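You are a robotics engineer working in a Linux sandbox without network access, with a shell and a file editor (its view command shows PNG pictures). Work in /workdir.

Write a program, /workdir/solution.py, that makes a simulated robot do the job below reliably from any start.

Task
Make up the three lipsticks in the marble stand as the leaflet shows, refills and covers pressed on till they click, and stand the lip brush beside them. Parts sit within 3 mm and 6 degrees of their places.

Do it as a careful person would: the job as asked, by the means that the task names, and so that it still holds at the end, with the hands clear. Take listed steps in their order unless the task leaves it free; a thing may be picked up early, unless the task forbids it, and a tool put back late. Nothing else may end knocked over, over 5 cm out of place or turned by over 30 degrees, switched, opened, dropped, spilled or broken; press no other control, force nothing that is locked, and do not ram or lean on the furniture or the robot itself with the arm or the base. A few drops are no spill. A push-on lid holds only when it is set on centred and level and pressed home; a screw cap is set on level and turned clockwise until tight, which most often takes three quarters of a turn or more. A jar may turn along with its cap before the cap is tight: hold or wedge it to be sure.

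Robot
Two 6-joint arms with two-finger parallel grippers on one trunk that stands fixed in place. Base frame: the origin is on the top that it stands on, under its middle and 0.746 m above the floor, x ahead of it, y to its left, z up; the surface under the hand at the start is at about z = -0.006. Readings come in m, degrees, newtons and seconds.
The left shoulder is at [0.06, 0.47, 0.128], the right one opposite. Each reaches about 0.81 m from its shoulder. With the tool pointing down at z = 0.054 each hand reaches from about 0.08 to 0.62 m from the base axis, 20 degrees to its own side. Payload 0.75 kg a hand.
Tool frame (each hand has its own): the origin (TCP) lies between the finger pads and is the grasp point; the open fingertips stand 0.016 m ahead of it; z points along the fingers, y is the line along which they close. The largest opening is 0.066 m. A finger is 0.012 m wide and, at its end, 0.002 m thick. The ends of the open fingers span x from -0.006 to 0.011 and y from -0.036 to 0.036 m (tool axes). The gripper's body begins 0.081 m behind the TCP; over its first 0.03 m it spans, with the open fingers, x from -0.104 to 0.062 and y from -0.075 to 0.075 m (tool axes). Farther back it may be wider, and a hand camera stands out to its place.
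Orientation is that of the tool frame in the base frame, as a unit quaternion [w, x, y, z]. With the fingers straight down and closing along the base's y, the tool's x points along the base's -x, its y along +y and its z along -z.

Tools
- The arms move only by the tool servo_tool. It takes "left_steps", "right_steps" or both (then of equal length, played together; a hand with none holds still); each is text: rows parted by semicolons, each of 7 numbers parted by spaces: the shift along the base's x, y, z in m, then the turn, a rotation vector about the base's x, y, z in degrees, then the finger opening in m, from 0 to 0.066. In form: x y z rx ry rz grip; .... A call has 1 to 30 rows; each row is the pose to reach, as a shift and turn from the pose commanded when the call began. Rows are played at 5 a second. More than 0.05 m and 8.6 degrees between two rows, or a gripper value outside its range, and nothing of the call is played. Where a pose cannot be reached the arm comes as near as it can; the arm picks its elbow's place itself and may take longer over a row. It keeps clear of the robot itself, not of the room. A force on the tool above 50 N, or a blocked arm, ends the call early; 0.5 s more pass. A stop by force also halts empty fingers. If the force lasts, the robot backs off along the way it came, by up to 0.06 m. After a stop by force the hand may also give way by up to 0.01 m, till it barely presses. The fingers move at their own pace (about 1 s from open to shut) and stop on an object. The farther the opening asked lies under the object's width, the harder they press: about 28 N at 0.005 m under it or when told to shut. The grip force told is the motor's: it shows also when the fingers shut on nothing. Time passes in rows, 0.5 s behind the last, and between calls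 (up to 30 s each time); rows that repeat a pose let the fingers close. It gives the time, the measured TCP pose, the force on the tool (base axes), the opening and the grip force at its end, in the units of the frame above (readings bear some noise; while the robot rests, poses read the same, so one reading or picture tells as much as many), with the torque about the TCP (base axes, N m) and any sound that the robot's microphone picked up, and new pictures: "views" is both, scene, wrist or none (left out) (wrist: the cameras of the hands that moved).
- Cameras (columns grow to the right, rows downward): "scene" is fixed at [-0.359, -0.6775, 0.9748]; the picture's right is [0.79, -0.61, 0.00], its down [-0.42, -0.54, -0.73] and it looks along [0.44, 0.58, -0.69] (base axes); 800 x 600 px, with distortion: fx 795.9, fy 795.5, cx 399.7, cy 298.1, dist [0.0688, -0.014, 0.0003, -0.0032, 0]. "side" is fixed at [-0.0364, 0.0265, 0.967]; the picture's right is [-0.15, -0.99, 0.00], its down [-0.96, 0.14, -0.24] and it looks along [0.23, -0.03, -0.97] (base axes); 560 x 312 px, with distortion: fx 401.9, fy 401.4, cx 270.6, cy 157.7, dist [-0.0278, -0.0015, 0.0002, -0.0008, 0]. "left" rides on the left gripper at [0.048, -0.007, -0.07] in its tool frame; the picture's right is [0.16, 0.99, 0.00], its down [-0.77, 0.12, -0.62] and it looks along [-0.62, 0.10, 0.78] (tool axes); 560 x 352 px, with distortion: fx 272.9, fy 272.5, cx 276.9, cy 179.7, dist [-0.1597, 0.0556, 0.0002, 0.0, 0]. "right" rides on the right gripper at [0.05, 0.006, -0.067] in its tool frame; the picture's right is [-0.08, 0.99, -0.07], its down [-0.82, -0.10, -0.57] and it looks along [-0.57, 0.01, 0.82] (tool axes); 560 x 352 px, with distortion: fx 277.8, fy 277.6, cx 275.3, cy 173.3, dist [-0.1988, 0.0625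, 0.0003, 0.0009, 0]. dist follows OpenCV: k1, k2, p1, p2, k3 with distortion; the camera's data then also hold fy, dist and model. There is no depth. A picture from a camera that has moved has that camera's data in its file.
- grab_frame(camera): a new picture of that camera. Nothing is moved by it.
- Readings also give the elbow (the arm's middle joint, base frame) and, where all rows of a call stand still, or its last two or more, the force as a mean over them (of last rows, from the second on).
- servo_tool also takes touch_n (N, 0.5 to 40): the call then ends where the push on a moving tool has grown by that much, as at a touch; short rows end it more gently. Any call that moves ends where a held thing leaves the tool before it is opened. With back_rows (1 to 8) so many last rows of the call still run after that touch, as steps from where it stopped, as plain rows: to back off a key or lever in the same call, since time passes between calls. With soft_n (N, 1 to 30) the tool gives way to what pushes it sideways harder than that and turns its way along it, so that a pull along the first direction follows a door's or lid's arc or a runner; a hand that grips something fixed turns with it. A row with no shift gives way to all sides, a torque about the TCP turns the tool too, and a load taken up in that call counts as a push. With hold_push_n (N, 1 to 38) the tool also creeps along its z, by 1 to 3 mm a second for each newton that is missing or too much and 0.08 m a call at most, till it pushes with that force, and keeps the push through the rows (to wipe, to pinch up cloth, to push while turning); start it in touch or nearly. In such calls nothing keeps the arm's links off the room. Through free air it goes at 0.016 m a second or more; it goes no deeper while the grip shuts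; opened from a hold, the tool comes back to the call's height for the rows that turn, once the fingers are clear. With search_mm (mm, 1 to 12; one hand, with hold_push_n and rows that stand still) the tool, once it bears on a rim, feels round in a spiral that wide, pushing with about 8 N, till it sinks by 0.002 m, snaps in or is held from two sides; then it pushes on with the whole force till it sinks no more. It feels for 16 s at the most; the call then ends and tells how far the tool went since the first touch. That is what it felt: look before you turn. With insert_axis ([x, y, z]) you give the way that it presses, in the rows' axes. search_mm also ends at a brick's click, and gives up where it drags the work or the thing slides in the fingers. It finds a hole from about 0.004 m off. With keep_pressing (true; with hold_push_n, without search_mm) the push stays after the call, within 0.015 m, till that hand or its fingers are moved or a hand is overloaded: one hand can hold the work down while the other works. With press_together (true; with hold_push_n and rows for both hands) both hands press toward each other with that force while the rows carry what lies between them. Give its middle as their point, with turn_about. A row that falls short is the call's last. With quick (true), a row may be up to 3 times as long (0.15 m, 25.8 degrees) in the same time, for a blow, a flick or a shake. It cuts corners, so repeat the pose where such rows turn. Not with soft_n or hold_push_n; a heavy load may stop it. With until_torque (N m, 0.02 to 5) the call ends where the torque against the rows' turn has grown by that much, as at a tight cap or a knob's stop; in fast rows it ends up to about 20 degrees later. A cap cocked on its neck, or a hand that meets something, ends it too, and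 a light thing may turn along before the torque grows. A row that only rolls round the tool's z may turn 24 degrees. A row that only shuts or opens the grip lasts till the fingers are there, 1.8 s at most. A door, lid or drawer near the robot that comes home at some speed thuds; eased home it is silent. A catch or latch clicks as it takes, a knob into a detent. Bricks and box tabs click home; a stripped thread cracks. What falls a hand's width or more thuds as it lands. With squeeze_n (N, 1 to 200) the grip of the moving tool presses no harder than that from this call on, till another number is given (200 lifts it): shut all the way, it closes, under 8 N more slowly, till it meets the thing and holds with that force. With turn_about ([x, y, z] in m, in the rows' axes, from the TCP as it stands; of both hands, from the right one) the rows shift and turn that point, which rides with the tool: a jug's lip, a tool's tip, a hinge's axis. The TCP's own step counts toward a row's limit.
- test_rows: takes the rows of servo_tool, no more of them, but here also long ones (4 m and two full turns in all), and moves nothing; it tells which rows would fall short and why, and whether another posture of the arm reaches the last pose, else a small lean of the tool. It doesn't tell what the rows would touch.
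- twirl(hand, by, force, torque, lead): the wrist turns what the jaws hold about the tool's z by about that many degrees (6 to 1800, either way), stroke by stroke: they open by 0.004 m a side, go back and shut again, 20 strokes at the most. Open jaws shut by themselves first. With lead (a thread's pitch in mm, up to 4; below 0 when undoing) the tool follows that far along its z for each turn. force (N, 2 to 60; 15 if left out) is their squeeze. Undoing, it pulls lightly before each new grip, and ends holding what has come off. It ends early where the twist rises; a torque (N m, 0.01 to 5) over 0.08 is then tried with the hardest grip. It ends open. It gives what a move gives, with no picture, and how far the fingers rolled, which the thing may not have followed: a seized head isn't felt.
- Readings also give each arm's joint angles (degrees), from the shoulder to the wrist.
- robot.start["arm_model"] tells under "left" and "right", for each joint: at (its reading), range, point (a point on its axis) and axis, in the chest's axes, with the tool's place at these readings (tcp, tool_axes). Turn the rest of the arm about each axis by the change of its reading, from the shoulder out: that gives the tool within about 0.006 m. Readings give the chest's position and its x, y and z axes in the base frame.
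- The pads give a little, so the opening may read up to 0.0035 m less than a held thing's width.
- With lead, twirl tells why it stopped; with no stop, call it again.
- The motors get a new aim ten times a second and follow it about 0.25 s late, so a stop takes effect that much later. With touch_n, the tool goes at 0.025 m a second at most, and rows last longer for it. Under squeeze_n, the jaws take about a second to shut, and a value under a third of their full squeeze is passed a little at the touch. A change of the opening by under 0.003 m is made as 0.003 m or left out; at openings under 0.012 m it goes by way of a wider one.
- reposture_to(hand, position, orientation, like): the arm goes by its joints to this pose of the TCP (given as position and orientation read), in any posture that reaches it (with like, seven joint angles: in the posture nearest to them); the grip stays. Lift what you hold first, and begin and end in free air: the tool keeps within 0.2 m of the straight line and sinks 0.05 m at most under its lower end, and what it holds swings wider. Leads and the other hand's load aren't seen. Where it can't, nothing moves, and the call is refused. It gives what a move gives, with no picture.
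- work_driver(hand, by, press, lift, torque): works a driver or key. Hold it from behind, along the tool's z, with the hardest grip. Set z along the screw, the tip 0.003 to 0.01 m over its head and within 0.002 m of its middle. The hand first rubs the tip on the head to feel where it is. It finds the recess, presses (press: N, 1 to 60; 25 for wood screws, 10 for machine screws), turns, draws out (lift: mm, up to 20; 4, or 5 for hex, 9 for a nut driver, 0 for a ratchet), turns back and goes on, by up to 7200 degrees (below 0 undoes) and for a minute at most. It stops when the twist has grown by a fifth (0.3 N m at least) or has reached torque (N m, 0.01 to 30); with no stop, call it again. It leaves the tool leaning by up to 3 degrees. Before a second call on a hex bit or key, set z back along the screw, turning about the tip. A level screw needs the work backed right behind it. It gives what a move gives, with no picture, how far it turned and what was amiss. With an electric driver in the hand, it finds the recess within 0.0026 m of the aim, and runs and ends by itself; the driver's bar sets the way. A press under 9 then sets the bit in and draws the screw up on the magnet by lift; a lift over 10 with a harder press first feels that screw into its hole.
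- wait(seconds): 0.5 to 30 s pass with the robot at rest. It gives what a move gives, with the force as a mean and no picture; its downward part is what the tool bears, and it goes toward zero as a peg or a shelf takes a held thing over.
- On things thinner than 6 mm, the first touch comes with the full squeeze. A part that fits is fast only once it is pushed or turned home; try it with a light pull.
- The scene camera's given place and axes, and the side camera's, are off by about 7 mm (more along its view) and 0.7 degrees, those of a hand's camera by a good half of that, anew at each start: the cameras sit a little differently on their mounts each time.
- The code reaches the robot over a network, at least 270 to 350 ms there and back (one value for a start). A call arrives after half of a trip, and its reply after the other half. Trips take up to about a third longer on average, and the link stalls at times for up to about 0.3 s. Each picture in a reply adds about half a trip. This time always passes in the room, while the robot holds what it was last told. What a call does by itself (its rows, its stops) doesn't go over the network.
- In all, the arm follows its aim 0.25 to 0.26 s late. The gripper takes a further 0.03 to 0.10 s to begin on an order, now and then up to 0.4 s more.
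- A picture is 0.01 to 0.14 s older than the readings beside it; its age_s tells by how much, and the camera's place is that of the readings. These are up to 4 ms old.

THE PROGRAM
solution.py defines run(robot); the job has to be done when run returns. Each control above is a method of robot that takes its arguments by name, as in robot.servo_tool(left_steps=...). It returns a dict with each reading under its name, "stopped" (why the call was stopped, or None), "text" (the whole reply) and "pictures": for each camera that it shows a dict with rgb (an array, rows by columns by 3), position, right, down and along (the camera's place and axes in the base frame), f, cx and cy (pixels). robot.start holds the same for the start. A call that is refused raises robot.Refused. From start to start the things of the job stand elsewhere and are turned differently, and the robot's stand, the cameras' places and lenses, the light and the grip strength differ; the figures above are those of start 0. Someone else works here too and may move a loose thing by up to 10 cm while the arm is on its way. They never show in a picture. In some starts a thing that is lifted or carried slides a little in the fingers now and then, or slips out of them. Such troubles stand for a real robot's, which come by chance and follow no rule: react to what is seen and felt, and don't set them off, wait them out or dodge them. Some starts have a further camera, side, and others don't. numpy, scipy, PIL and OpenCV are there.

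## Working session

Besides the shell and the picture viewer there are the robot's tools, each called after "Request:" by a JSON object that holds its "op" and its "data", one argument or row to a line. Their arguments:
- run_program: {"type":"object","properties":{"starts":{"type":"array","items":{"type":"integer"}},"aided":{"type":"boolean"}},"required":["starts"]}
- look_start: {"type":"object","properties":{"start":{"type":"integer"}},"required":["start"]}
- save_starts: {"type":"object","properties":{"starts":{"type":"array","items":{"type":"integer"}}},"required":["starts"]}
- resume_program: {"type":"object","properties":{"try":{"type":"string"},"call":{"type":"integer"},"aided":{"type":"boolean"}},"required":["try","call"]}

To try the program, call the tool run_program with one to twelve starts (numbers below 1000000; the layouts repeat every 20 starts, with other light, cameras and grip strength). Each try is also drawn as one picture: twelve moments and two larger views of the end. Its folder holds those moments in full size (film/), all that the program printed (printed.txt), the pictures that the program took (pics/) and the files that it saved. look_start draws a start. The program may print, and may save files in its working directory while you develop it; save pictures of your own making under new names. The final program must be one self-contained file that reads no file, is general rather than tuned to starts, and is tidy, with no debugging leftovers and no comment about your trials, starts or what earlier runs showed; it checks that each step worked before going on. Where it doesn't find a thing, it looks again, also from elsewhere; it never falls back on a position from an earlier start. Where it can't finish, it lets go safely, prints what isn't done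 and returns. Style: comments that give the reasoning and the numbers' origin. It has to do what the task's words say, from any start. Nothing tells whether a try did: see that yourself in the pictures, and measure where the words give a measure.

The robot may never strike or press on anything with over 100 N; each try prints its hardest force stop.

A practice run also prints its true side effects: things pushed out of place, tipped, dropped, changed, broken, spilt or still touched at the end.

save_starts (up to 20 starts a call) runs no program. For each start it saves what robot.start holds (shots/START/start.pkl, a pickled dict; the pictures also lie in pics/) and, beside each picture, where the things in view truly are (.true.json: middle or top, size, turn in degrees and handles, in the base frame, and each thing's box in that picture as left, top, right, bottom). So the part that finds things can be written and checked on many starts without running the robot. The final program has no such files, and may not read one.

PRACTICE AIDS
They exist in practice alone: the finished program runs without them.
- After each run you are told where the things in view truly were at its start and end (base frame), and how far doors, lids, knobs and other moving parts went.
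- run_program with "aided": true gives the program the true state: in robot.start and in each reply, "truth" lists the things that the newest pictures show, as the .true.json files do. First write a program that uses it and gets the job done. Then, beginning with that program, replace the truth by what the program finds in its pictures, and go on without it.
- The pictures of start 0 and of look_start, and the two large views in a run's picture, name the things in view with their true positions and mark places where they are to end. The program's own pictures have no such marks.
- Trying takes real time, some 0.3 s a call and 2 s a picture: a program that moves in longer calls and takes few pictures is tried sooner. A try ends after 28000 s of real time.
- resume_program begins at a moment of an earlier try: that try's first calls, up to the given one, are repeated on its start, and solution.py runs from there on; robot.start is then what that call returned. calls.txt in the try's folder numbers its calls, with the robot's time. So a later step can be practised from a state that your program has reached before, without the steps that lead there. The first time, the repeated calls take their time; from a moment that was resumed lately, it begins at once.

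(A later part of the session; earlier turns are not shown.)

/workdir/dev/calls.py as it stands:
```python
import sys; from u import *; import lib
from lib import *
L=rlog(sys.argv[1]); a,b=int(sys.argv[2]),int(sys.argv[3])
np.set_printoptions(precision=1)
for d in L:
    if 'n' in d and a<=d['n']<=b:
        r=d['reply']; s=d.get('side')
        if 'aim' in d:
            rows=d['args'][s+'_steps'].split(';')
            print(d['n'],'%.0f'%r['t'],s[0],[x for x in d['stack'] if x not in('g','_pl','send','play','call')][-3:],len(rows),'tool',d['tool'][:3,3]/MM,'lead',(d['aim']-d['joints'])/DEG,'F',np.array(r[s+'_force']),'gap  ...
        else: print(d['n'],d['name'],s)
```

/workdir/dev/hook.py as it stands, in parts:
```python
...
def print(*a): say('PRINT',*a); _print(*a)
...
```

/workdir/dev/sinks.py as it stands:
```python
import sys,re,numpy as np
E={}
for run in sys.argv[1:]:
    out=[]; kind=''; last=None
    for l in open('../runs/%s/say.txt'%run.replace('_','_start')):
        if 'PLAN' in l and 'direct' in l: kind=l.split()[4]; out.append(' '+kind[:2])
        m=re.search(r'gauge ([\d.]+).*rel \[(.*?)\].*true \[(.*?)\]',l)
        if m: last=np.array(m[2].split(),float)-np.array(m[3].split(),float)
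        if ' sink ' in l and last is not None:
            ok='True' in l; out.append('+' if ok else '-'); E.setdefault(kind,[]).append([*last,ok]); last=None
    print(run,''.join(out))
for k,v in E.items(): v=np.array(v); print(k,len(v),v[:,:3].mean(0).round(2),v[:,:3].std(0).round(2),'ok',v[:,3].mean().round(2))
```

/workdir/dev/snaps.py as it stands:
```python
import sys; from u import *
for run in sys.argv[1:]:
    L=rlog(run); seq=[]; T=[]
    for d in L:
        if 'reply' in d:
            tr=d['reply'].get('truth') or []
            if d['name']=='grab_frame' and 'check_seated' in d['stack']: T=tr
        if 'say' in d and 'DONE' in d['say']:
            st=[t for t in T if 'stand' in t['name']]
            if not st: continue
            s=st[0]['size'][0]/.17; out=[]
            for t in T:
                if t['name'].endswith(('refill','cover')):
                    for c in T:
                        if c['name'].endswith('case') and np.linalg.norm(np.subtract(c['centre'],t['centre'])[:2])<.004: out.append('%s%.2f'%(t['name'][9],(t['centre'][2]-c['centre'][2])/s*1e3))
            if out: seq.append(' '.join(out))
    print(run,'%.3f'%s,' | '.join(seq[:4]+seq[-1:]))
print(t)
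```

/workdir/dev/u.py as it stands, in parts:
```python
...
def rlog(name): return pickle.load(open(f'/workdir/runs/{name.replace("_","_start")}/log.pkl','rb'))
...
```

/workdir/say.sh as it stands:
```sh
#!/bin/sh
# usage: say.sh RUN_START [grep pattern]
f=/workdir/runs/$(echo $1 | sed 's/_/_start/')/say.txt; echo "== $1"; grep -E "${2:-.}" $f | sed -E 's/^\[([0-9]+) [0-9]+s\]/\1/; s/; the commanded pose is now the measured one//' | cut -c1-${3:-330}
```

Request:
{"op": "run_program", "data": {
  "starts": [35,20,28,1,6,9,11,13,17,22],
  "aided": true
}}

```text
start 35: the program ran to its end; ended at 2282 s after 1015 calls; force stops 0; side effects: none; picture: runs/019_start35/film.png
truly, at the start (base frame, m): marble lipstick stand middle [0.235, 0.014, 0.01], turned -131.0 degrees; lipstick case middle [0.333, 0.162, 0.021], turned 38.0 degrees; lipstick case middle [0.387, 0.175, 0.021], turned -76.0 degrees; lipstick case middle [0.392, 0.235, 0.021], turned 72.0 degrees; lip brush middle [0.371, -0.042, 0.051], turned 112.0 degrees; lipstick refill middle [0.369, 0.0, 0.026], turned 5.0 degrees; lipstick cover middle [0.216, -0.174, 0.014], turned -112.0 degrees; lipstick refill middle [0.426, 0.113, 0.003], turned 110.0 degrees; lipstick cover middle [0.153, -0.178, 0.013], turned -100.0 degrees; lipstick refill middle [0.367, 0.041, 0.026], turned 26.0 degrees; lipstick cover middle [0.339, -0.134, 0.014], turned 68.0 degrees; refill rack middle [0.368, 0.02, 0.006], turned -87.0 degrees; cover board middle [0.266, -0.153, -0.001], turned -100.0 degrees; lipstick leaflet middle [0.576, 0.085, 0.129], turned -97.0 degrees; case board middle [0.312, 0.204, -0.001], turned -96.0 degrees
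truly, at the end (base frame, m): marble lipstick stand middle [0.235, 0.018, 0.01], turned -130.0 degrees; lipstick case middle [0.272, 0.061, 0.028], turned 140.0 degrees; lipstick case middle [0.246, 0.031, 0.028], turned 140.0 degrees; lipstick case middle [0.221, 0.001, 0.028], turned -41.0 degrees; lip brush middle [0.197, -0.027, 0.054], turned 130.0 degrees; lipstick refill middle [0.272, 0.061, 0.056], turned 44.0 degrees; lipstick cover middle [0.272, 0.061, 0.063], turned -41.0 degrees; lipstick refill middle [0.246, 0.031, 0.056], turned -25.0 degrees; lipstick cover middle [0.246, 0.031, 0.063], turned -130.0 degrees; lipstick refill middle [0.221, 0.001, 0.056], turned 1.0 degrees; lipstick cover middle [0.221, 0.001, 0.063], turned -42.0 degrees; case board middle [0.312, 0.204, -0.001], turned -96.0 degrees
Setback: the white case slipped out of the fingers.
Setback: a part has popped loose.
Setback: the black brush slipped out of the fingers.
The three lipsticks are made up, and the brush stands beside them.
real 1941s

start 20: the program ran to its end; ended at 2430 s after 1018 calls; force stops 0; side effects: none; picture: runs/019_start20/film.png
truly, at the start (base frame, m): marble lipstick stand middle [0.157, -0.012, 0.009], turned 0.0 degrees; lipstick case middle [0.15, 0.177, 0.019], turned 163.0 degrees; lipstick case middle [0.349, 0.148, 0.019], turned 79.0 degrees; lipstick case middle [0.249, 0.149, 0.019], turned 122.0 degrees; lip brush middle [0.302, -0.077, 0.052], turned -180.0 degrees; lipstick refill middle [0.36, -0.011, 0.001], turned -104.0 degrees; lipstick cover middle [0.18, -0.126, 0.009], turned 92.0 degrees; lipstick refill middle [0.307, -0.032, 0.026], turned 13.0 degrees; lipstick cover middle [0.134, -0.177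, 0.012], turned 123.0 degrees; lipstick refill middle [0.318, 0.057, 0.026], turned 50.0 degrees; lipstick cover middle [0.265, -0.153, 0.012], turned 96.0 degrees; lipstick leaflet middle [0.515, 0.045, 0.126], turned -93.0 degrees; refill rack middle [0.31, -0.01, 0.004], turned -97.0 degrees; case board middle [0.246, 0.17, -0.003], turned -94.0 degrees; cover board middle [0.214, -0.185, -0.003], turned -88.0 degrees
truly, at the end (base frame, m): marble lipstick stand middle [0.156, -0.01, 0.009], turned 0.0 degrees; lipstick case middle [0.095, -0.009, 0.028], turned 179.0 degrees; lipstick case middle [0.138, -0.009, 0.028], turned -90.0 degrees; lipstick case middle [0.18, -0.01, 0.028], turned 179.0 degrees; lip brush middle [0.22, -0.01, 0.056], turned -24.0 degrees; lipstick refill middle [0.095, -0.009, 0.058], turned 21.0 degrees; lipstick cover middle [0.095, -0.009, 0.065], turned -91.0 degrees; lipstick refill middle [0.138, -0.009, 0.058], turned -17.0 degrees; lipstick cover middle [0.138, -0.009, 0.065], turned -1.0 degrees; lipstick refill middle [0.18, -0.01, 0.058], turned 99.0 degrees; lipstick cover middle [0.18, -0.01, 0.065], turned -1.0 degrees; cover board middle [0.214, -0.184, -0.003], turned -88.0 degrees; case board middle [0.246, 0.17, -0.003], turned -94.0 degrees
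Setback: the white case slipped out of the fingers.
Setback: a part has popped loose.
Setback: the navy cover slipped out of the fingers.
Setback: the black brush slipped out of the fingers.
The three lipsticks are made up, and the brush stands beside them.
real 2194s

start 28: the program ran to its end; ended at 3416 s after 1374 calls; force stops 0; side effects: none; picture: runs/019_start28/film.png
truly, at the start (base frame, m): marble lipstick stand middle [0.136, -0.014, 0.006], turned -99.0 degrees; lipstick case middle [0.325, 0.175, 0.016], turned 28.0 degrees; lipstick case middle [0.288, 0.16, 0.016], turned 30.0 degrees; lipstick case middle [0.221, 0.177, 0.016], turned 75.0 degrees; lip brush middle [0.258, -0.103, 0.049], turned 9.0 degrees; lipstick refill middle [0.316, -0.097, -0.002], turned -115.0 degrees; lipstick cover middle [0.156, -0.145, 0.006], turned 84.0 degrees; lipstick refill middle [0.267, -0.014, 0.022], turned -40.0 degrees; lipstick cover middle [0.067, -0.181, 0.008], turned 160.0 degrees; lipstick refill middle [0.272, 0.031, 0.022], turned 137.0 degrees; lipstick cover middle [0.27, -0.216, 0.008], turned -3.0 degrees; lipstick leaflet middle [0.459, -0.062, 0.123], turned -97.0 degrees; refill rack middle [0.265, -0.036, 0.0], turned -96.0 degrees; case board middle [0.236, 0.141, -0.007], turned -91.0 degrees; cover board middle [0.166, -0.198, -0.007], turned -96.0 degrees
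truly, at the end (base frame, m): marble lipstick stand middle [0.136, -0.002, 0.006], turned -99.0 degrees; lipstick case middle [0.146, 0.059, 0.024], turned -99.0 degrees; lipstick case middle [0.139, 0.017, 0.024], turned 81.0 degrees; lipstick case middle [0.132, -0.026, 0.024], turned -9.0 degrees; lip brush middle [0.126, -0.066, 0.053], turned -97.0 degrees; lipstick refill middle [0.146, 0.059, 0.055], turned -2.0 degrees; lipstick cover middle [0.146, 0.059, 0.062], turned -10.0 degrees; lipstick refill middle [0.139, 0.017, 0.055], turned -125.0 degrees; lipstick cover middle [0.139, 0.017, 0.062], turned -10.0 degrees; lipstick refill middle [0.132, -0.026, 0.055], turned -169.0 degrees; lipstick cover middle [0.132, -0.026, 0.062], turned -11.0 degrees; cover board middle [0.171, -0.193, -0.007], turned -96.0 degrees
Setback: a case is not to be seen.
Setback: the navy case slipped out of the fingers.
Setback: the white case slipped out of the fingers.
Setback: the teal cover slipped out of the fingers.
Setback: the black brush slipped out of the fingers.
Setback: a brush is not to be seen.
Setback: a brush is not to be seen.
Setback: no hand gets at the black brush.
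Setback: no hand gets at the black brush.
The three lipsticks are made up, and the brush stands beside them.
real 3158s

start 1: the program ran to its end; ended at 2545 s after 1105 calls; force stops 0; side effects: none; picture: runs/019_start1/film.png
truly, at the start (base frame, m): marble lipstick stand middle [0.17, 0.019, 0.01], turned 39.0 degrees; lipstick case middle [0.377, 0.161, 0.015], turned -166.0 degrees; lipstick case middle [0.304, 0.221, 0.021], turned 35.0 degrees; lipstick case middle [0.169, 0.131, 0.015], turned -89.0 degrees; lip brush middle [0.331, -0.052, 0.056], turned 57.0 degrees; lipstick refill middle [0.388, 0.048, 0.002], turned -104.0 degrees; lipstick cover middle [0.231, -0.151, 0.013], turned -102.0 degrees; lipstick refill middle [0.382, -0.05, 0.002], turned 70.0 degrees; lipstick cover middle [0.168, -0.176, 0.013], turned 47.0 degrees; lipstick refill middle [0.307, 0.056, 0.002], turned 91.0 degrees; lipstick cover middle [0.301, -0.181, 0.013], turned -5.0 degrees; refill rack middle [0.339, 0.018, 0.005], turned -97.0 degrees; lipstick leaflet middle [0.529, 0.004, 0.127], turned -94.0 degrees; case board middle [0.245, 0.191, -0.003], turned -91.0 degrees; cover board middle [0.227, -0.158, -0.003], turned -85.0 degrees
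truly, at the end (base frame, m): marble lipstick stand middle [0.172, 0.022, 0.01], turned 38.0 degrees; lipstick case middle [0.122, -0.017, 0.03], turned -143.0 degrees; lipstick case middle [0.157, 0.011, 0.03], turned -53.0 degrees; lipstick case middle [0.193, 0.039, 0.03], turned -52.0 degrees; lip brush middle [0.226, 0.064, 0.06], turned -39.0 degrees; lipstick refill middle [0.122, -0.017, 0.063], turned 22.0 degrees; lipstick cover middle [0.122, -0.017, 0.07], turned -53.0 degrees; lipstick refill middle [0.157, 0.011, 0.063], turned -69.0 degrees; lipstick cover middle [0.157, 0.011, 0.07], turned -54.0 degrees; lipstick refill middle [0.193, 0.039, 0.063], turned -158.0 degrees; lipstick cover middle [0.193, 0.039, 0.07], turned -52.0 degrees; case board middle [0.245, 0.191, -0.003], turned -91.0 degrees; cover board middle [0.227, -0.157, -0.003], turned -85.0 degrees
Setback: the teal case slipped out of the fingers.
Setback: the teal cover slipped out of the fingers.
Setback: a part has popped loose.
The three lipsticks are made up, and the brush stands beside them.
real 2134s

start 6: the program ran to its end; ended at 2403 s after 1010 calls; force stops 0; side effects: none; picture: runs/019_start6/film.png
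truly, at the start (base frame, m): marble lipstick stand middle [0.156, 0.039, 0.011], turned -93.0 degrees; lipstick case middle [0.324, 0.184, 0.021], turned 111.0 degrees; lipstick case middle [0.273, 0.229, 0.021], turned 87.0 degrees; lipstick case middle [0.228, 0.239, 0.021], turned -93.0 degrees; lip brush middle [0.332, -0.033, 0.053], turned -150.0 degrees; lipstick refill middle [0.273, 0.018, 0.004], turned -81.0 degrees; lipstick cover middle [0.278, -0.104, 0.008], turned 142.0 degrees; lipstick refill middle [0.335, 0.01, 0.027], turned 170.0 degrees; lipstick cover middle [0.094, -0.123, 0.012], turned 157.0 degrees; lipstick refill middle [0.339, 0.095, 0.027], turned 130.0 degrees; lipstick cover middle [0.189, -0.188, 0.014], turned -61.0 degrees; lipstick leaflet middle [0.511, -0.023, 0.129], turned -94.0 degrees; cover board middle [0.211, -0.165, 0.0], turned -113.0 degrees; refill rack middle [0.336, 0.031, 0.006], turned -93.0 degrees; case board middle [0.219, 0.208, 0.0], turned -92.0 degrees
truly, at the end (base frame, m): marble lipstick stand middle [0.156, 0.041, 0.011], turned -93.0 degrees; lipstick case middle [0.16, 0.1, 0.029], turned 86.0 degrees; lipstick case middle [0.158, 0.058, 0.029], turned -93.0 degrees; lipstick case middle [0.155, 0.018, 0.029], turned 87.0 degrees; lip brush middle [0.152, -0.02, 0.056], turned -3.0 degrees; lipstick refill middle [0.16, 0.1, 0.058], turned 161.0 degrees; lipstick cover middle [0.16, 0.1, 0.065], turned -4.0 degrees; lipstick refill middle [0.158, 0.058, 0.058], turned 20.0 degrees; lipstick cover middle [0.158, 0.058, 0.065], turned 177.0 degrees; lipstick refill middle [0.155, 0.018, 0.058], turned 19.0 degrees; lipstick cover middle [0.155, 0.018, 0.065], turned -4.0 degrees; case board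 middle [0.22, 0.206, 0.0], turned -92.0 degrees
Setback: the teal case slipped out of the fingers.
Setback: the purple refill slipped out of the fingers.
Setback: a part has popped loose.
Setback: the white cover slipped out of the fingers.
The three lipsticks are made up, and the brush stands beside them.
real 2388s

start 9: the program ran to its end; ended at 2450 s after 1062 calls; force stops 0; side effects: none; picture: runs/019_start9/film.png
truly, at the start (base frame, m): marble lipstick stand middle [0.169, -0.032, 0.013], turned -53.0 degrees; lipstick case middle [0.197, 0.193, 0.024], turned -66.0 degrees; lipstick case middle [0.321, 0.15, 0.024], turned 75.0 degrees; lipstick case middle [0.185, 0.098, 0.018], turned -141.0 degrees; lip brush middle [0.301, -0.133, 0.056], turned 96.0 degrees; lipstick refill middle [0.333, -0.003, 0.03], turned 93.0 degrees; lipstick cover middle [0.28, -0.246, 0.016], turned -118.0 degrees; lipstick refill middle [0.312, -0.09, 0.03], turned -179.0 degrees; lipstick cover middle [0.121, -0.214, 0.016], turned -130.0 degrees; lipstick refill middle [0.322, -0.046, 0.03], turned 127.0 degrees; lipstick cover middle [0.178, -0.204, 0.016], turned 163.0 degrees; cover board middle [0.209, -0.219, 0.001], turned -110.0 degrees; case board middle [0.231, 0.154, 0.001], turned -102.0 degrees; lipstick leaflet middle [0.484, -0.067, 0.131], turned -92.0 degrees
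truly, at the end (base frame, m): marble lipstick stand middle [0.169, -0.03, 0.013], turned -53.0 degrees; lipstick case middle [0.132, 0.019, 0.032], turned 37.0 degrees; lipstick case middle [0.158, -0.016, 0.032], turned -143.0 degrees; lipstick case middle [0.184, -0.05, 0.032], turned 127.0 degrees; lip brush middle [0.207, -0.081, 0.06], turned 19.0 degrees; lipstick refill middle [0.132, 0.019, 0.062], turned -31.0 degrees; lipstick cover middle [0.132, 0.018, 0.07], turned -53.0 degrees; lipstick refill middle [0.158, -0.016, 0.062], turned 137.0 degrees; lipstick cover middle [0.158, -0.016, 0.069], turned -54.0 degrees; lipstick refill middle [0.184, -0.05, 0.062], turned -61.0 degrees; lipstick cover middle [0.184, -0.05, 0.069], turned -142.0 degrees; cover board middle [0.209, -0.219, 0.001], turned -110.0 degrees; case board middle [0.231, 0.154, 0.001], turned -102.0 degrees
Setback: the white case slipped out of the fingers.
Setback: the red refill slipped out of the fingers.
Setback: a part has popped loose.
Setback: the white cover slipped out of the fingers.
The three lipsticks are made up, and the brush stands beside them.
real 2210s

start 11: the program ran to its end; ended at 2526 s after 1070 calls; force stops 0; side effects: none; picture: runs/019_start11/film.png
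truly, at the start (base frame, m): marble lipstick stand middle [0.196, -0.027, 0.013], turned -28.0 degrees; lipstick case middle [0.174, 0.243, 0.024], turned 155.0 degrees; lipstick case middle [0.214, 0.193, 0.024], turned 162.0 degrees; lipstick case middle [0.286, 0.23, 0.024], turned 153.0 degrees; lip brush middle [0.328, -0.037, 0.052], turned 26.0 degrees; lipstick refill middle [0.325, 0.045, 0.028], turned 40.0 degrees; lipstick cover middle [0.272, -0.201, 0.017], turned 158.0 degrees; lipstick refill middle [0.373, -0.027, 0.006], turned 73.0 degrees; lipstick cover middle [0.192, -0.169, 0.017], turned 33.0 degrees; lipstick refill middle [0.324, 0.086, 0.028], turned 164.0 degrees; lipstick cover middle [0.313, -0.11, 0.01], turned -81.0 degrees; refill rack middle [0.326, 0.024, 0.008], turned -88.0 degrees; lipstick leaflet middle [0.519, 0.005, 0.132], turned -90.0 degrees; cover board middle [0.238, -0.174, 0.002], turned -102.0 degrees; case board middle [0.232, 0.206, 0.002], turned -93.0 degrees
truly, at the end (base frame, m): marble lipstick stand middle [0.196, -0.03, 0.013], turned -30.0 degrees; lipstick case middle [0.148, -0.002, 0.03], turned 150.0 degrees; lipstick case middle [0.182, -0.021, 0.03], turned 60.0 degrees; lipstick case middle [0.216, -0.041, 0.03], turned 150.0 degrees; lip brush middle [0.247, -0.059, 0.056], turned -19.0 degrees; lipstick refill middle [0.148, -0.002, 0.058], turned -77.0 degrees; lipstick cover middle [0.148, -0.002, 0.064], turned -29.0 degrees; lipstick refill middle [0.182, -0.021, 0.058], turned -44.0 degrees; lipstick cover middle [0.182, -0.021, 0.064], turned -29.0 degrees; lipstick refill middle [0.216, -0.041, 0.058], turned -136.0 degrees; lipstick cover middle [0.216, -0.041, 0.064], turned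 -30.0 degrees; case board middle [0.232, 0.206, 0.002], turned -93.0 degrees; cover board middle [0.238, -0.174, 0.002], turned -102.0 degrees
Setback: the teal case slipped out of the fingers.
Setback: a part has popped loose.
Setback: the pink refill slipped out of the fingers.
Setback: the black brush slipped out of the fingers.
The three lipsticks are made up, and the brush stands beside them.
real 2167s

start 13: the program ran to its end; ended at 2030 s after 881 calls; force stops 0; side effects: none; picture: runs/019_start13/film.png
truly, at the start (base frame, m): marble lipstick stand middle [0.297, 0.001, 0.008], turned -83.0 degrees; lipstick case middle [0.314, 0.246, 0.019], turned 99.0 degrees; lipstick case middle [0.237, 0.185, 0.019], turned 87.0 degrees; lipstick case middle [0.259, 0.142, 0.012], turned 86.0 degrees; lip brush middle [0.407, -0.047, 0.052], turned -142.0 degrees; lipstick refill middle [0.442, 0.038, 0.025], turned -35.0 degrees; lipstick cover middle [0.447, -0.157, 0.011], turned 5.0 degrees; lipstick refill middle [0.425, -0.005, 0.025], turned -152.0 degrees; lipstick cover middle [0.225, -0.125, 0.01], turned -174.0 degrees; lipstick refill middle [0.46, 0.08, 0.025], turned 4.0 degrees; lipstick cover middle [0.356, -0.138, 0.025], turned 73.0 degrees; cover board middle [0.343, -0.141, -0.005], turned -84.0 degrees; case board middle [0.324, 0.222, -0.005], turned -89.0 degrees; refill rack middle [0.434, 0.016, 0.002], turned -112.0 degrees; lipstick leaflet middle [0.612, -0.009, 0.125], turned -95.0 degrees
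truly, at the end (base frame, m): marble lipstick stand middle [0.296, 0.003, 0.008], turned -83.0 degrees; lipstick case middle [0.289, 0.066, 0.027], turned -173.0 degrees; lipstick case middle [0.293, 0.022, 0.027], turned 97.0 degrees; lipstick case middle [0.299, -0.022, 0.027], turned 6.0 degrees; lip brush middle [0.304, -0.061, 0.056], turned 75.0 degrees; lipstick refill middle [0.289, 0.066, 0.058], turned -49.0 degrees; lipstick cover middle [0.289, 0.066, 0.065], turned -172.0 degrees; lipstick refill middle [0.293, 0.022, 0.058], turned -19.0 degrees; lipstick cover middle [0.293, 0.022, 0.065], turned -172.0 degrees; lipstick cover middle [0.299, -0.022, 0.065], turned -84.0 degrees; case board middle [0.324, 0.222, -0.005], turned -89.0 degrees
Setback: a part has popped loose.
Setback: the black brush slipped out of the fingers.
The three lipsticks are made up, and the brush stands beside them.
real 1694s

start 17: the program ran to its end; ended at 2872 s after 1320 calls; force stops 0; side effects: none; picture: runs/019_start17/film.png
truly, at the start (base frame, m): marble lipstick stand middle [0.157, -0.038, 0.007], turned 23.0 degrees; lipstick case middle [0.269, 0.198, 0.012], turned 153.0 degrees; lipstick case middle [0.367, 0.182, 0.012], turned -159.0 degrees; lipstick case middle [0.234, 0.126, 0.018], turned -118.0 degrees; lip brush middle [0.32, -0.104, 0.053], turned 91.0 degrees; lipstick refill middle [0.376, -0.02, -0.001], turned 77.0 degrees; lipstick cover middle [0.31, -0.191, 0.01], turned -38.0 degrees; lipstick refill middle [0.29, 0.032, -0.001], turned 70.0 degrees; lipstick cover middle [0.152, -0.186, 0.01], turned -82.0 degrees; lipstick refill middle [0.286, -0.037, -0.001], turned 80.0 degrees; lipstick cover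 middle [0.205, -0.194, 0.01], turned 90.0 degrees; refill rack middle [0.328, -0.033, 0.002], turned -96.0 degrees; lipstick leaflet middle [0.506, -0.059, 0.124], turned -98.0 degrees; case board middle [0.282, 0.133, -0.006], turned -98.0 degrees; cover board middle [0.206, -0.189, -0.006], turned -104.0 degrees
truly, at the end (base frame, m): marble lipstick stand middle [0.157, -0.036, 0.007], turned 22.0 degrees; lipstick case middle [0.097, -0.06, 0.027], turned -68.0 degrees; lipstick case middle [0.139, -0.043, 0.027], turned -157.0 degrees; lipstick case middle [0.181, -0.025, 0.027], turned -158.0 degrees; lip brush middle [0.22, -0.009, 0.058], turned 118.0 degrees; lipstick cover middle [0.097, -0.06, 0.067], turned 21.0 degrees; lipstick refill middle [0.139, -0.043, 0.06], turned 27.0 degrees; lipstick cover middle [0.139, -0.043, 0.067], turned 24.0 degrees; lipstick refill middle [0.181, -0.025, 0.06], turned -9.0 degrees; lipstick cover middle [0.181, -0.025, 0.067], turned -68.0 degrees; cover board middle [0.206, -0.189, -0.006], turned -104.0 degrees
Setback: a part has popped loose.
Setback: the navy cover slipped out of the fingers.
Setback: the teal cover does not go in.
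Setback: the black brush slipped out of the fingers.
The three lipsticks are made up, and the brush stands beside them.
real 2590s

start 22: the program ran to its end; ended at 3708 s after 1723 calls; force stops 0; side effects: none; picture: runs/019_start22/film.png
truly, at the start (base frame, m): marble lipstick stand middle [0.253, -0.047, 0.009], turned 137.0 degrees; lipstick case middle [0.359, 0.084, 0.017], turned -154.0 degrees; lipstick case middle [0.432, 0.127, 0.02], turned -130.0 degrees; lipstick case middle [0.306, 0.09, 0.014], turned -115.0 degrees; lip brush middle [0.418, -0.134, 0.053], turned 35.0 degrees; lipstick refill middle [0.37, -0.034, 0.002], turned 84.0 degrees; lipstick cover middle [0.254, -0.214, 0.013], turned 93.0 degrees; lipstick refill middle [0.442, 0.0, 0.026], turned -132.0 degrees; lipstick cover middle [0.191, -0.186, 0.012], turned 174.0 degrees; lipstick refill middle [0.434, -0.045, 0.026], turned -77.0 degrees; lipstick cover middle [0.396, -0.214, 0.013], turned -14.0 degrees; refill rack middle [0.43, -0.067, 0.004], turned -100.0 degrees; case board middle [0.325, 0.146, -0.003], turned -96.0 degrees; lipstick leaflet middle [0.593, -0.014, 0.127], turned -94.0 degrees; cover board middle [0.302, -0.22, -0.003], turned -96.0 degrees
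truly, at the end (base frame, m): marble lipstick stand middle [0.254, -0.047, 0.009], turned 138.0 degrees; lipstick case middle [0.3, -0.089, 0.028], turned -131.0 degrees; lipstick case middle [0.268, -0.059, 0.028], turned 48.0 degrees; lipstick case middle [0.236, -0.03, 0.028], turned -132.0 degrees; lip brush middle [0.207, -0.004, 0.057], turned 72.0 degrees; lipstick refill middle [0.3, -0.089, 0.059], turned -165.0 degrees; lipstick cover middle [0.3, -0.089, 0.066], turned -40.0 degrees; lipstick refill middle [0.268, -0.059, 0.059], turned -148.0 degrees; lipstick cover middle [0.268, -0.059, 0.066], turned -43.0 degrees; lipstick refill middle [0.236, -0.03, 0.059], turned 33.0 degrees; lipstick cover middle [0.236, -0.03, 0.066], turned -42.0 degrees; cover board middle [0.3, -0.219, -0.003], turned -96.0 degrees
Setback: the teal case slipped out of the fingers.
Setback: the pink refill slipped out of the fingers.
Setback: a part has popped loose.
Setback: the navy cover slipped out of the fingers.
Setback: the black brush slipped out of the fingers.
Setback: the black brush does not go in.
Setback: the black brush does not go in.
The three lipsticks are made up, and the brush stands beside them.
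real 3264s
```

```bash
cd /workdir; for s in 35 20 1 6 9 11 13 17 22; do echo "== $s"; grep -A16 "popped" runs/019_start$s/say.txt | grep -E "press|snap" | cut -c1-60 | tr '\n' '|'; echo; done; ./say.sh 019_28 . 220 | head -12; grep -B42 -A3 "teal cover does not go in" runs/019_start17/say.txt | cut -c1-230 | head -30
```

```text
== 35
[593 1390s] SOUND heard snap|[593 1390s]  press True gap 10.7 [0.0 0.0 0.0]F11 P[-0.2 0.0|[665 1536s] SOUND heard snap|
== 20
[569 1423s] SOUND heard snap|[569 1423s]  press True gap 12.2 [0.0 0.0 0.0]F7 P[0.1 -1.0 |[609 1516s] SOUND heard snap|[609 1516s]  press True gap 13.6 [-0.1 0.5 1.1]F9|
== 1
[818 1963s]  press False gap 12.4 [0.0 0.0 0.0]F4 P[0.1 0.2 |[845 2015s]  press False gap 12.4 [0.0 0.0 0.0]F4 P[0.2 -0.2|[868 2063s] SOUND heard snap|[868 2063s]  press True gap 0.0 [0.0 0.0 0.0]F6 P[-0.3 0.4 -|
== 6
[793 1887s]  press False gap 11.3 [0.0 0.0 0.0]F8 P[-0.2 0.3|[805 1909s] SOUND heard snap|[805 1909s]  press True gap 0.0 [0.0 0.0 0.0]F5 P[-0.2 0.8 -|
== 9
[818 1923s]  press False gap 11.8 [0.0 0.0 0.0]F5 P[0.0 -0.0|[842 1970s]  press False gap 0.0 [0.0 0.0 0.0]F6 P[-1.1 -0.3|[865 2014s]  press False gap 0.0 [0.0 0.0 0.0]F10 P[-0.1 -0.|
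== 11
[451 1116s] SOUND heard snap|[451 1116s]  press True gap 10.5 [0.0 0.0 0.0]F7 P[-0.2 -0.3|
== 13
[456 1093s] SOUND heard snap|[456 1093s]  press True gap 12.2 [0.0 0.0 0.0]F5 P[0.3 0.4 -|[501 1177s] SOUND heard snap|[501 1177s]  press True gap 14.1 [0.6 -0.3 0.7]F9 P[0.5 -0.2|
== 17
[488 1194s] SOUND heard snap|[488 1194s]  press True gap 12.5 [0.0 0.0 0.0]F8 P[0.1 -0.0 |[553 1341s] SOUND heard snap|
== 22
[769 1811s]  press False gap 11.7 [0.0 0.0 0.0]F7 P[-0.4 -0.|[791 1844s]  press False gap 12.1 [0.0 0.0 0.0]F9 P[-0.3 -0.|[808 1872s] SOUND heard snap|[808 1872s]  press True gap 0.0 [0.0 0.0 0.0]F11 P[-0.3 -0.5|
== 019_28
67 cal None 1.028
107 SURVEY stand 0.72 leaf 0.72 rack 0.57 re 0.77 re 0.81 br 0.80 ca 0.75 co 0.71 re 0.70 co 0.69 co 0.69 ca 0.57
114 leaflet ('navy', 'white', 'teal')
118 leaflet ('red', 'pink', 'purple')
127 inspect case [221.9 176.6 16.2] 0.77 [0.1 -0.1 -0.1] lean 0 (-0.37 -0.13 0.28)
135 inspect case [326.2 174.6 15.6] 0.60 [-0.0 -0.1 -0.0] lean 0 (0.08 0.15 0.22)
135 PRINT Setback: a case is not to be seen.
184 SURVEY stand 0.75 leaf 0.70 rack 0.57 re 0.79 re 0.75 br 0.80 re 0.73 co 0.71 ca 0.68 co 0.68 co 0.60 ca 0.56 ca 0.48
191 inspect case [222.4 176.3 15.4] 0.72 [-0.0 0.1 0.3] lean 0 (-0.29 -0.17 0.29)
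199 inspect case [326.3 174.5 15.5] 0.64 [0.1 0.0 0.3] lean 0 (0.08 0.18 0.17)
206 inspect case [288.7 159.0 15.5] 0.57 [0.0 0.1 0.2] lean 0 (0.13 -0.23 0.40)
[738 1758s] PLAN teal cover direct right c4.2 lean 50 40 w26
[742 1767s]  look 0.80 [1.0 -0.3 -0.7 -0.0 0.0 -0.1]
[748 1780s]  gap 24.6 of 25.8
[756 1796s]  gauge 0.76 [1.8 -0.7 0.5 -1.6 0.1 -0.7] rel [-58.8 0.5 106.6] t1 true [-57.9 1.4 106.8] y0 t1
[761 1802s]  gauge 0.80 [0.4 -0.4 0.0 -0.5 -0.1 0.1] rel [-59.1 -0.1 90.6] t1 true [-58.8 1.7 91.0] y0 t1
[774 1824s]  sink True [0.1 -0.6 33.1]F-1 [-0.2 -1.0 28.5]F0 [-1.1 -1.3 24.6]F1 [-1.2 -1.4 21.7]F2 [0.5 0.1 18.3]F1 [-1.2 -1.4 12.9]F-0 [-0.8 -0.8 9.9]F1 [-1.1 -0.8 5.6]F2 [-0.8 -0.6 2.3]F1 [0.3 -0.3 1.1]F1
[777 1826s]  gauge 0.75 [0.1 0.3 0.1 -0.1 -0.7 0.1] rel [-59.3 0.4 55.9] t1 true [-59.2 0.9 55.7] y0 t3
[785 1839s]  sink False [0.2 -0.1 10.8]F1 [0.3 0.1 9.3]F11 [0.2 0.0 9.3]F12 [0.2 0.2 9.3]F12 P[0.3 0.3 9.1]F18
[788 1841s]  gauge 0.80 [-0.3 -0.3 -0.0 -0.9 -0.0 0.3] rel [-61.1 -0.4 53.7] t1 true [-61.2 0.8 53.9] y0 t2
[794 1851s]  sink False [-0.3 -0.1 11.4]F-0 [0.2 -0.2 9.8]F3 [0.1 -0.3 9.7]F8 [0.2 -0.2 9.6]F8 P[0.3 -0.3 9.5]F14
[797 1853s]  gauge 0.79 [-0.0 0.1 -0.2 -0.3 -0.1 -0.1] rel [-60.0 -0.3 54.4] t0 true [-60.0 1.3 54.8] y0 t3
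[803 1864s]  sink False [-0.4 0.9 12.3]F0 [0.2 -0.6 10.4]F3 [1.0 -1.3 9.5]F7 [1.1 -1.4 9.5]F7 P[1.2 -1.4 9.3]F14
[806 1866s]  gauge 0.75 [0.3 -0.0 0.2 0.1 0.3 0.3] rel [-59.5 -0.8 54.9] t0 true [-59.2 0.9 54.8] y0 t3
[812 1876s]  sink False [0.6 -0.2 12.6]F-0 [0.7 -1.3 10.0]F5 [0.6 -1.6 9.8]F7 [0.6 -1.6 9.8]F7 P[0.8 -1.7 9.6]F12
[817 1882s]  gauge 0.68 [-0.5 -0.3 0.1 -0.2 1.3 0.3] rel [-60.8 0.3 55.7] t1 true [-60.0 1.3 55.7] y0 t3
[822 1891s]  sink False [-0.1 -0.2 12.9]F1 [1.0 -1.2 9.9]F6 [1.2 -1.2 9.7]F10 [1.3 -1.2 9.7]F10 P[1.4 -1.4 9.5]F15
[825 1893s]  gauge 0.66 [-0.4 -0.6 -0.1 -0.8 0.7 -0.0] rel [-60.6 -0.7 53.3] t1 true [-59.2 0.9 53.9] y0 t3
[829 1901s]  sink False [-0.2 -0.5 11.7]F-1 [0.0 -0.8 11.2]F8 [0.6 -1.4 10.6]F8 P[0.9 -2.3 9.6]F14
[833 1904s]  gauge 0.64 [-0.3 -0.4 -0.4 -0.9 0.6 0.0] rel [-59.7 0.5 54.6] t1 true [-58.4 2.6 54.8] y0 t4
[841 1917s]  sink False [0.0 -0.7 12.5]F-0 [0.0 -0.4 11.6]F5 [0.1 -0.9 11.2]F8 P[0.6 -2.4 9.9]F14 [0.5 -2.6 9.7]F8 [0.6 -2.6 9.7]F9 P[0.8 -2.7 9.6]F14
[844 1919s]  gauge 0.67 [0.1 -0.2 0.4 -1.1 0.2 0.2] rel [-60.5 -0.2 54.4] t1 true [-59.2 0.9 54.8] y0 t5
[851 1931s]  sink False [0.7 -0.7 12.6]F-0 [-0.1 -1.3 11.8]F7 [0.0 -1.2 11.6]F10 P[0.9 -2.2 10.2]F16 [0.8 -2.3 10.2]F11 [0.8 -2.1 10.2]F10 P[0.9 -2.1 10.1]F14
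[854 1933s]  gauge 0.61 [0.4 0.1 -1.1 0.8 0.3 0.6] rel [-59.7 -0.1 52.9] t1 true [-58.8 1.7 55.7] y-1 t6
[859 1942s]  sink False [-0.0 0.1 12.4]F-0 [0.2 -1.3 10.0]F6 [0.3 -1.3 9.9]F8 [0.6 -2.1 9.2]F8 P[0.6 -2.6 8.7]F17
[864 1949s]  gauge 0.59 [-0.4 0.6 -0.6 0.4 0.5 0.1] rel [-60.9 0.8 54.5] t1 true [-60.0 1.3 55.7] y-1 t5
[871 1962s]  sink False [-0.3 0.4 13.0]F0 [-0.6 0.3 10.0]F4 [-0.4 -0.1 9.6]F8 [0.2 -1.1 8.4]F12 [0.1 -1.5 8.2]F14 [0.1 -1.5 8.3]F12 P[0.1 -1.5 8.2]F14
[874 1965s]  gauge 0.58 [-0.2 -0.3 -0.3 0.9 0.6 0.1] rel [-60.6 0.4 53.6] t1 true [-59.2 0.9 55.7] y-1 t5
[881 1976s]  sink False [-0.4 -0.2 12.8]F-1 [-0.3 -1.5 8.6]F5 [-0.7 -1.3 8.3]F7 [-0.7 -1.4 8.1]F9 P[-1.2 -1.7 7.9]F18
[885 1979s]  gauge 0.61 [-0.3 -0.2 0.2 0.0 0.2 -0.0] rel [-60.3 -0.3 54.5] t0 true [-59.2 0.9 56.7] y-1 t4
[890 1988s]  sink False [-0.2 0.2 12.9]F1 [-0.6 0.3 10.5]F4 [-0.8 -0.3 9.5]F5 [-1.3 -0.4 9.1]F8 P[-2.3 -0.9 8.1]F13
```

```bash
cd /workdir; grep -B6 -A14 "popped" runs/019_start9/say.txt | cut -c1-330; cd dev;  export OMP_NUM_THREADS=1 OPENBLAS_NUM_THREADS=1; python snaps.py 019_9; python sinks.py 019_35 019_20 019_28 019_1 019_6 019_9 019_11 019_13 019_17 019_22 | cut -c1-200
```

```text
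[718 1690s]  gauge 0.66 [-0.1 0.4 0.5 0.9 0.1 0.2] rel [-60.5 -0.1 55.1] t1 true [-61.1 1.6 55.0] y-1 t3
[724 1700s]  sink False [0.1 0.2 12.0]F-1 [-0.7 1.9 9.9]F5 [-0.7 2.2 9.8]F10 [-0.9 1.8 9.8]F6 P[-1.3 1.5 9.7]F10
[727 1703s]  gauge 0.64 [0.3 -0.2 -0.0 -0.0 -0.1 0.2] rel [-59.8 -0.1 55.8] t0 true [-59.7 0.7 56.0] y0 t2
[735 1717s]  sink True [0.9 0.3 11.5]F1 [-0.7 0.2 8.7]F5 [-0.4 2.0 8.9]F6 [0.1 0.4 5.0]F1 [-0.7 0.3 2.2]F3 [-0.1 0.9 1.9]F3
[741 1724s]  DONE True true [-59.7 0.7 41.3] y0 t0 stand [-0.7 2.3 0.0]
[742 1730s] SOUND heard pop
[742 1730s] PRINT Setback: a part has popped loose.
[796 1861s] SURVEY stand 0.60 leaf 0.68 rack 0.63 br 0.83 co 0.59
[803 1901s]  look 0.71 [-0.3 0.8 -0.0 0.0 0.0 -0.2]
[818 1923s]  press False gap 11.8 [0.0 0.0 0.0]F5 P[0.0 -0.0 -0.1]F12 P[0.0 -0.1 -0.2]F18 P[0.0 -0.3 -0.2]F18 P[0.0 -0.4 -0.1]F20 P[0.0 -0.5 -0.1]F22 P[-0.1 -0.9 -0.2]F28 P[0.0 -1.0 -0.2]F30 P[0.0 -1.1 -0.2]F32 P[0.0 -1.2 -0.2]F32 P[0.0 -1.2 -0.2]F34 P[-0.1 -1.2 -0.3]F40
[828 1949s]  look 0.68 [-0.1 -0.0 -0.3 0.0 0.0 0.3]
[842 1970s]  press False gap 0.0 [0.0 0.0 0.0]F6 P[-1.1 -0.3 -0.5]F10 P[-1.9 -0.8 -0.7]F15 P[-2.2 -1.0 -0.8]F16 P[-3.4 -1.0 -1.0]F18 P[-4.6 -1.5 -1.3]F21 P[-5.1 -1.7 -1.4]F23 P[-5.2 -1.7 -1.5]F26 P[-5.4 -2.0 -1.5]F31 P[-5.7 -2.5 -1.9]F39
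[852 1995s]  look 0.67 [0.3 0.4 -0.3 0.0 0.0 0.0]
[865 2014s]  press False gap 0.0 [0.0 0.0 0.0]F10 P[-0.1 -0.1 -0.0]F11 P[-0.2 -0.4 -0.2]F14 P[-0.3 -0.5 -0.3]F20 P[-0.3 -0.6 -0.4]F25 P[-0.3 -0.6 -0.4]F29 P[-0.5 -0.8 -0.4]F31 P[-1.0 -1.2 -0.4]F33 P[-0.9 -1.1 -0.5]F35 P[-0.8 -1.1 -0.5]F41
[877 2040s] inspect cover [118.5 -214.2 16.6] 0.74 [0.2 0.1 -0.5] lean 90 (-0.01 -0.00 1.05)
[877 2040s] PLAN white cover direct right c5.2 lean 40 50 w24
[881 2051s]  look 0.79 [0.4 -0.5 -0.3 0.0 0.0 -0.2]
[886 2065s]  gap 23.2 of 24.3
[888 2071s] DROP white cover late
[889 2073s] SOUND heard thud
[893 2084s] PRINT Setback: the white cover slipped out of the fingers.
019_9 1.018 r29.48 | r29.48 r29.48 | r29.48 r29.48 r29.48 | r29.48 r29.48 r29.48 c36.36 | r29.48 c37.34 r29.48 c36.36 r29.48 c36.36
{'name': 'cover board', 'centre': [0.209, -0.219, 0.001], 'size': [0.079, 0.203, 0.006], 'yaw': -110.0, 'tilt': 0, 'foot_top_z': [-0.002, 0.004]}
019_35  ca+ ca ca+ ca+ re+ re+ re+ co++ co+-+ co+--+ br br-+
019_20  ca+ ca ca+ ca+ re+ re+ re+ co+-+ co++ co++ br br+
019_28  ca+ ca ca ca+ ca+ re+ re+ re+ co++ co+--+ co++ br br+
019_1  ca+ ca+ ca ca+ re+ re+ re+ co co++ co++ co+----+ br+
019_6  ca ca+ ca+ ca+ re re+ re+ re-+ co++ co++ co++ br+
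019_9  ca+ ca ca+ ca+ re+ re+ re re+ co++ co-+-+ co co++ br+
019_11  ca+ ca+ ca ca+ re+ re-+ re re+ co+-+ co+-+ co+-+ br br+
019_13  ca+ ca+ ca+ re+ re-+ re+ co++ co++ co++ br br+
019_17  ca+ ca+ ca+ re+ re+ re+ co co+-+ co+----------------------++ co++ br br+
019_22  ca+ ca+ ca ca+ re re+ re+ re+ co++ co++ co co++ br br------------------------------------ br+
case 30 [0.19 0.09 0.38] [0.65 0.54 0.55] ok 1.0
refill 33 [0.04 0.12 0.31] [0.57 0.68 0.7 ] ok 0.91
cover 99 [-0.02 -0.59  0.07] [0.71 0.88 0.8 ] ok 0.62
brush 47 [0.31 0.4  9.47] [0.49 0.57 4.94] ok 0.21
```

```bash
cd /workdir/dev; export OMP_NUM_THREADS=1 OPENBLAS_NUM_THREADS=1; cat > t43.py <<'E'
from u import *
import sys
L=rlog(sys.argv[1]); a,b=int(sys.argv[2]),int(sys.argv[3]); old=None
for d in L:
    if a<=d.get('n',-1)<=b and d['reply'].get('truth'):
        T=d['reply']['truth']; st=[t for t in T if t['name'].endswith('stand')]
        if not st: continue
        st=st[0]
        s=' '.join('%s%s y%d t%d'%(t['name'].split()[-1][:2],np.round(np.array(t['centre'])*1000).astype(int).tolist(),t['yaw'],t['tilt']) for t in T if t['name'].endswith(tuple(sys.argv[4:])) and np.linalg.norm(np.subtract(t['centre'],st['centre'])[:2])<.09)
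        if s!=old: print(d['n'],s,'tool',(d['tool'][:3,3]*1000).round(1) if 'tool' in d else '')
        old=s
E
python t43.py 019_9 828 845 stand cover; python calls.py 019_9 830 843 | cut -c1-200; grep -A22 "DROP black" ../runs/019_start22/say.txt | cut -c1-230
```

```text
828 st[169, -31, 13] y-53 t0 co[133, 18, 70] y-53 t0 co[184, -50, 69] y-142 t0 tool 
832 st[169, -31, 13] y-53 t0 co[134, 20, 70] y-53 t3 co[184, -50, 69] y-142 t0 tool [127.   13.3 114. ]
833 st[169, -31, 13] y-53 t0 co[133, 19, 70] y-53 t1 co[184, -50, 69] y-142 t0 tool [125.2  11.7 113.5]
834 st[169, -31, 13] y-53 t0 co[132, 19, 70] y-53 t0 co[184, -50, 69] y-142 t0 tool [124.1  11.4 113. ]
835 st[169, -31, 13] y-53 t0 co[132, 19, 70] y-53 t1 co[184, -50, 69] y-142 t0 tool [123.3  10.9 112.7]
836 st[169, -31, 13] y-53 t0 co[132, 19, 70] y-53 t2 co[184, -50, 69] y-142 t0 tool [122.9  10.7 112.6]
837 st[169, -31, 13] y-53 t0 co[131, 19, 70] y-54 t3 co[184, -50, 69] y-142 t0 tool [121.7  10.7 112.5]
838 st[169, -31, 13] y-53 t0 co[131, 18, 70] y-54 t4 co[184, -50, 69] y-142 t0 tool [120.6  10.2 112.1]
839 st[169, -31, 13] y-53 t0 co[130, 18, 70] y-53 t5 co[184, -50, 69] y-142 t0 tool [120.1  10.  112. ]
842 st[169, -31, 13] y-53 t0 co[130, 18, 69] y-53 t5 co[184, -50, 69] y-142 t0 tool [119.5   9.2 111.5]
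843 st[169, -31, 13] y-53 t0 co[130, 18, 71] y-54 t6 co[184, -50, 69] y-142 t0 tool [119.6   9.7 113. ]
844 st[169, -31, 13] y-53 t0 co[133, 20, 70] y-54 t2 co[184, -50, 69] y-142 t0 tool [117.8   8.4 113.5]
845 st[169, -31, 13] y-53 t0 co[132, 18, 70] y-54 t0 co[184, -50, 69] y-142 t0 tool [117.7   9.2 117.4]
830 1953 l ['reach', 'settle', 'creep'] 2 tool [131.6  15.9 141.7] lead [-0.2 -0.8 -1.   0.2  0.  -0. ] F [-0.8  2.7 -1.4] gap 18.4   
831 1955 l ['reach', 'settle', 'creep'] 8 tool [131.4  14.4 116.2] lead [-0.2  0.2 -0.6  0.1  0.3 -0. ] F [-0.2 -1.5  2. ] gap 18.4   
832 1958 l ['press_again', 'press_from_above', 'set_fingers'] 8 tool [127.   13.3 114. ] lead [ 0.4 -0.2 -0.5  0.   0.4  0.1] F [-0.7  1.3  5.4] gap 0.0   
833 1960 l ['press_again', 'press_from_above', 'creep'] 4 tool [125.2  11.7 113.5] lead [ 0.1  0.2  0.1  0.1 -0.2 -0. ] F [-0.4 -0.5  6.1] gap 0.0   
834 1961 l ['press_home', 'press_home', 'press'] 1 tool [124.1  11.4 113. ] lead [ 0.1  0.6 -0.   0.1  0.3  0.1] F [-0.3  0.   9.7] gap 0.0   
835 1962 l ['press_home', 'press_home', 'press'] 1 tool [123.3  10.9 112.7] lead [0.2 0.8 0.3 0.1 0.2 0.1] F [-0.7  1.8 14.6] gap 0.0   
836 1963 l ['press_home', 'press_home', 'press'] 1 tool [122.9  10.7 112.6] lead [0.2 1.1 0.5 0.2 0.2 0.1] F [-0.9 -1.4 16. ] gap 0.0   
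837 1964 l ['press_home', 'press_home', 'press'] 1 tool [121.7  10.7 112.5] lead [0.3 1.4 0.8 0.3 0.1 0.1] F [-0.1  1.  18. ] gap 0.0   
838 1965 l ['press_home', 'press_home', 'press'] 1 tool [120.6  10.2 112.1] lead [0.5 1.7 1.  0.3 0.2 0.1] F [-0.6 -4.2 20.6] gap 0.0   
839 1966 l ['press_home', 'press_home', 'press'] 1 tool [120.1  10.  112. ] lead [0.5 2.  1.2 0.4 0.2 0.2] F [-1.3 -2.6 23. ] gap 0.0   
840 1967 l ['press_home', 'press_home', 'press'] 1 tool [120.   10.  111.9] lead [0.5 2.4 1.4 0.3 0.2 0.1] F [-0.7 -2.  25.8] gap 0.0   
841 1968 l ['press_home', 'press_home', 'press'] 1 tool [119.8   9.7 111.9] lead [0.6 2.7 1.7 0.3 0.3 0.2] F [-1.2 -5.  30.1] gap 0.0   
842 1970 l ['press_home', 'press_home', 'press'] 1 tool [119.5   9.2 111.5] lead [0.6 3.  1.8 0.5 0.5 0.1] F [-0.3 -7.4 38.3] gap 0.0   
843 1972 l ['draw_off', 'relax', 'press'] 7 tool [119.6   9.7 113. ] lead [-0.1 -0.7 -0.5  0.  -0.2 -0. ] F [0.6 2.9 1.6] gap 0.0   
[1032 2369s] DROP black brush early
[1034 2375s] PRINT Setback: the black brush slipped out of the fingers.
[1079 2475s] SURVEY stand 0.57 leaf 0.70 rack 0.66 br 0.51
[1088 2515s] inspect brush [432.1 -187.0 11.2] 0.48 [-0.0 0.0 0.1] lean 76 (0.00 0.00 1.00)
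[1088 2515s] PLAN black brush direct right c3.5 lean 36 -40 w12
[1093 2531s]  look 0.51 [-0.6 -0.2 0.1 0.0 0.0 1.9]
[1100 2546s]  gap 11.3 of 11.9
[1108 2565s]  gauge 0.40 [0.0 -0.0 -0.1 -0.5 -0.6 0.0] rel [63.0 -0.3 77.4] t0 true [62.5 -1.2 65.1] y-33 t179
[1111 2568s]  gauge 0.34 [0.0 0.1 -0.1 -0.1 0.3 0.0] rel [62.5 0.8 59.1] t0 true [62.6 0.2 46.6] y-32 t179
[1121 2585s]  sink False [0.7 0.3 25.3]F-2 [0.0 -0.3 21.2]F2 [-1.5 0.9 17.1]F1 [-1.3 -0.1 13.1]F2 [-0.9 1.3 12.0]F3 [-0.5 1.7 12.1]F7 [-0.4 1.5 12.0]F6 P[-0.2 1.6 12.1]F14
[1126 2590s]  gauge 0.38 [-0.3 -0.2 0.5 -0.1 0.4 0.0] rel [62.2 0.5 59.5] t0 true [62.5 -0.1 47.6] y-31 t179
[1134 2604s]  sink False [0.0 -0.4 24.5]F1 [-0.3 -0.1 20.2]F2 [-0.6 1.2 17.4]F2 [-0.5 0.7 14.3]F2 [0.2 1.3 12.7]F6 [0.1 1.4 12.6]F5 [0.1 1.5 12.6]F4 P[0.3 1.4 12.7]F15
[1137 2607s]  gauge 0.36 [-0.4 -0.6 -0.1 0.3 -1.4 -0.0] rel [62.6 -0.2 60.0] t1 true [61.8 -0.8 47.6] y-31 t179
[1144 2620s]  sink False [0.2 0.0 24.3]F-0 [0.1 0.2 21.0]F1 [0.1 -0.1 16.6]F2 [0.4 -0.5 12.4]F2 [1.0 1.2 12.4]F9 [1.0 1.4 12.4]F7 P[1.0 1.3 12.4]F14
[1147 2622s]  gauge 0.39 [-0.2 -0.1 -0.1 0.1 0.1 0.0] rel [63.1 0.4 59.6] t0 true [62.5 -0.1 47.6] y-31 t179
[1154 2635s]  sink False [-0.6 0.2 25.0]F2 [-0.3 -0.0 20.7]F2 [-0.4 -0.0 16.7]F1 [-0.2 -0.8 12.5]F2 [0.9 0.9 12.4]F6 [0.8 0.9 12.4]F5 P[1.1 1.0 12.5]F14
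[1159 2642s]  gauge 0.38 [0.4 0.4 0.4 -0.1 0.6 -0.0] rel [62.6 0.2 60.1] t1 true [62.5 -0.1 47.6] y-31 t179
[1168 2658s]  sink False [0.4 -0.5 24.5]F-0 [0.5 0.4 20.6]F2 [0.9 0.5 17.7]F2 [0.1 -0.9 13.5]F0 [0.5 0.2 12.9]F4 [1.3 1.1 12.8]F5 P[1.5 1.4 12.8]F14
[1171 2661s]  gauge 0.38 [-0.3 -0.2 -0.5 -0.1 0.5 0.0] rel [63.3 0.2 59.7] t1 true [63.2 -0.8 47.6] y-31 t179
[1178 2674s]  sink False [0.1 -0.4 25.8]F2 [0.5 0.1 21.5]F2 [-0.1 -0.2 16.5]F1 [0.5 0.4 12.3]F2 [1.1 1.9 12.3]F7 [1.2 1.6 12.3]F6 P[1.4 1.8 12.3]F13
[1181 2676s]  gauge 0.37 [-0.0 -0.3 -0.1 -0.3 0.0 -0.0] rel [63.1 0.0 59.4] t1 true [62.5 -0.1 47.6] y-31 t179
[1188 2689s]  sink False [-0.5 0.0 25.2]F1 [-0.1 0.5 20.0]F2 [-0.1 -0.1 15.6]F2 [-0.0 0.9 12.2]F3 [0.3 2.0 12.3]F9 [0.4 2.1 12.3]F7 P[0.5 2.0 12.3]F12
[1191 2691s]  gauge 0.37 [-0.1 -0.2 0.1 0.1 0.6 0.0] rel [63.5 -0.3 59.4] t0 true [63.2 -0.8 47.6] y-31 t179
```

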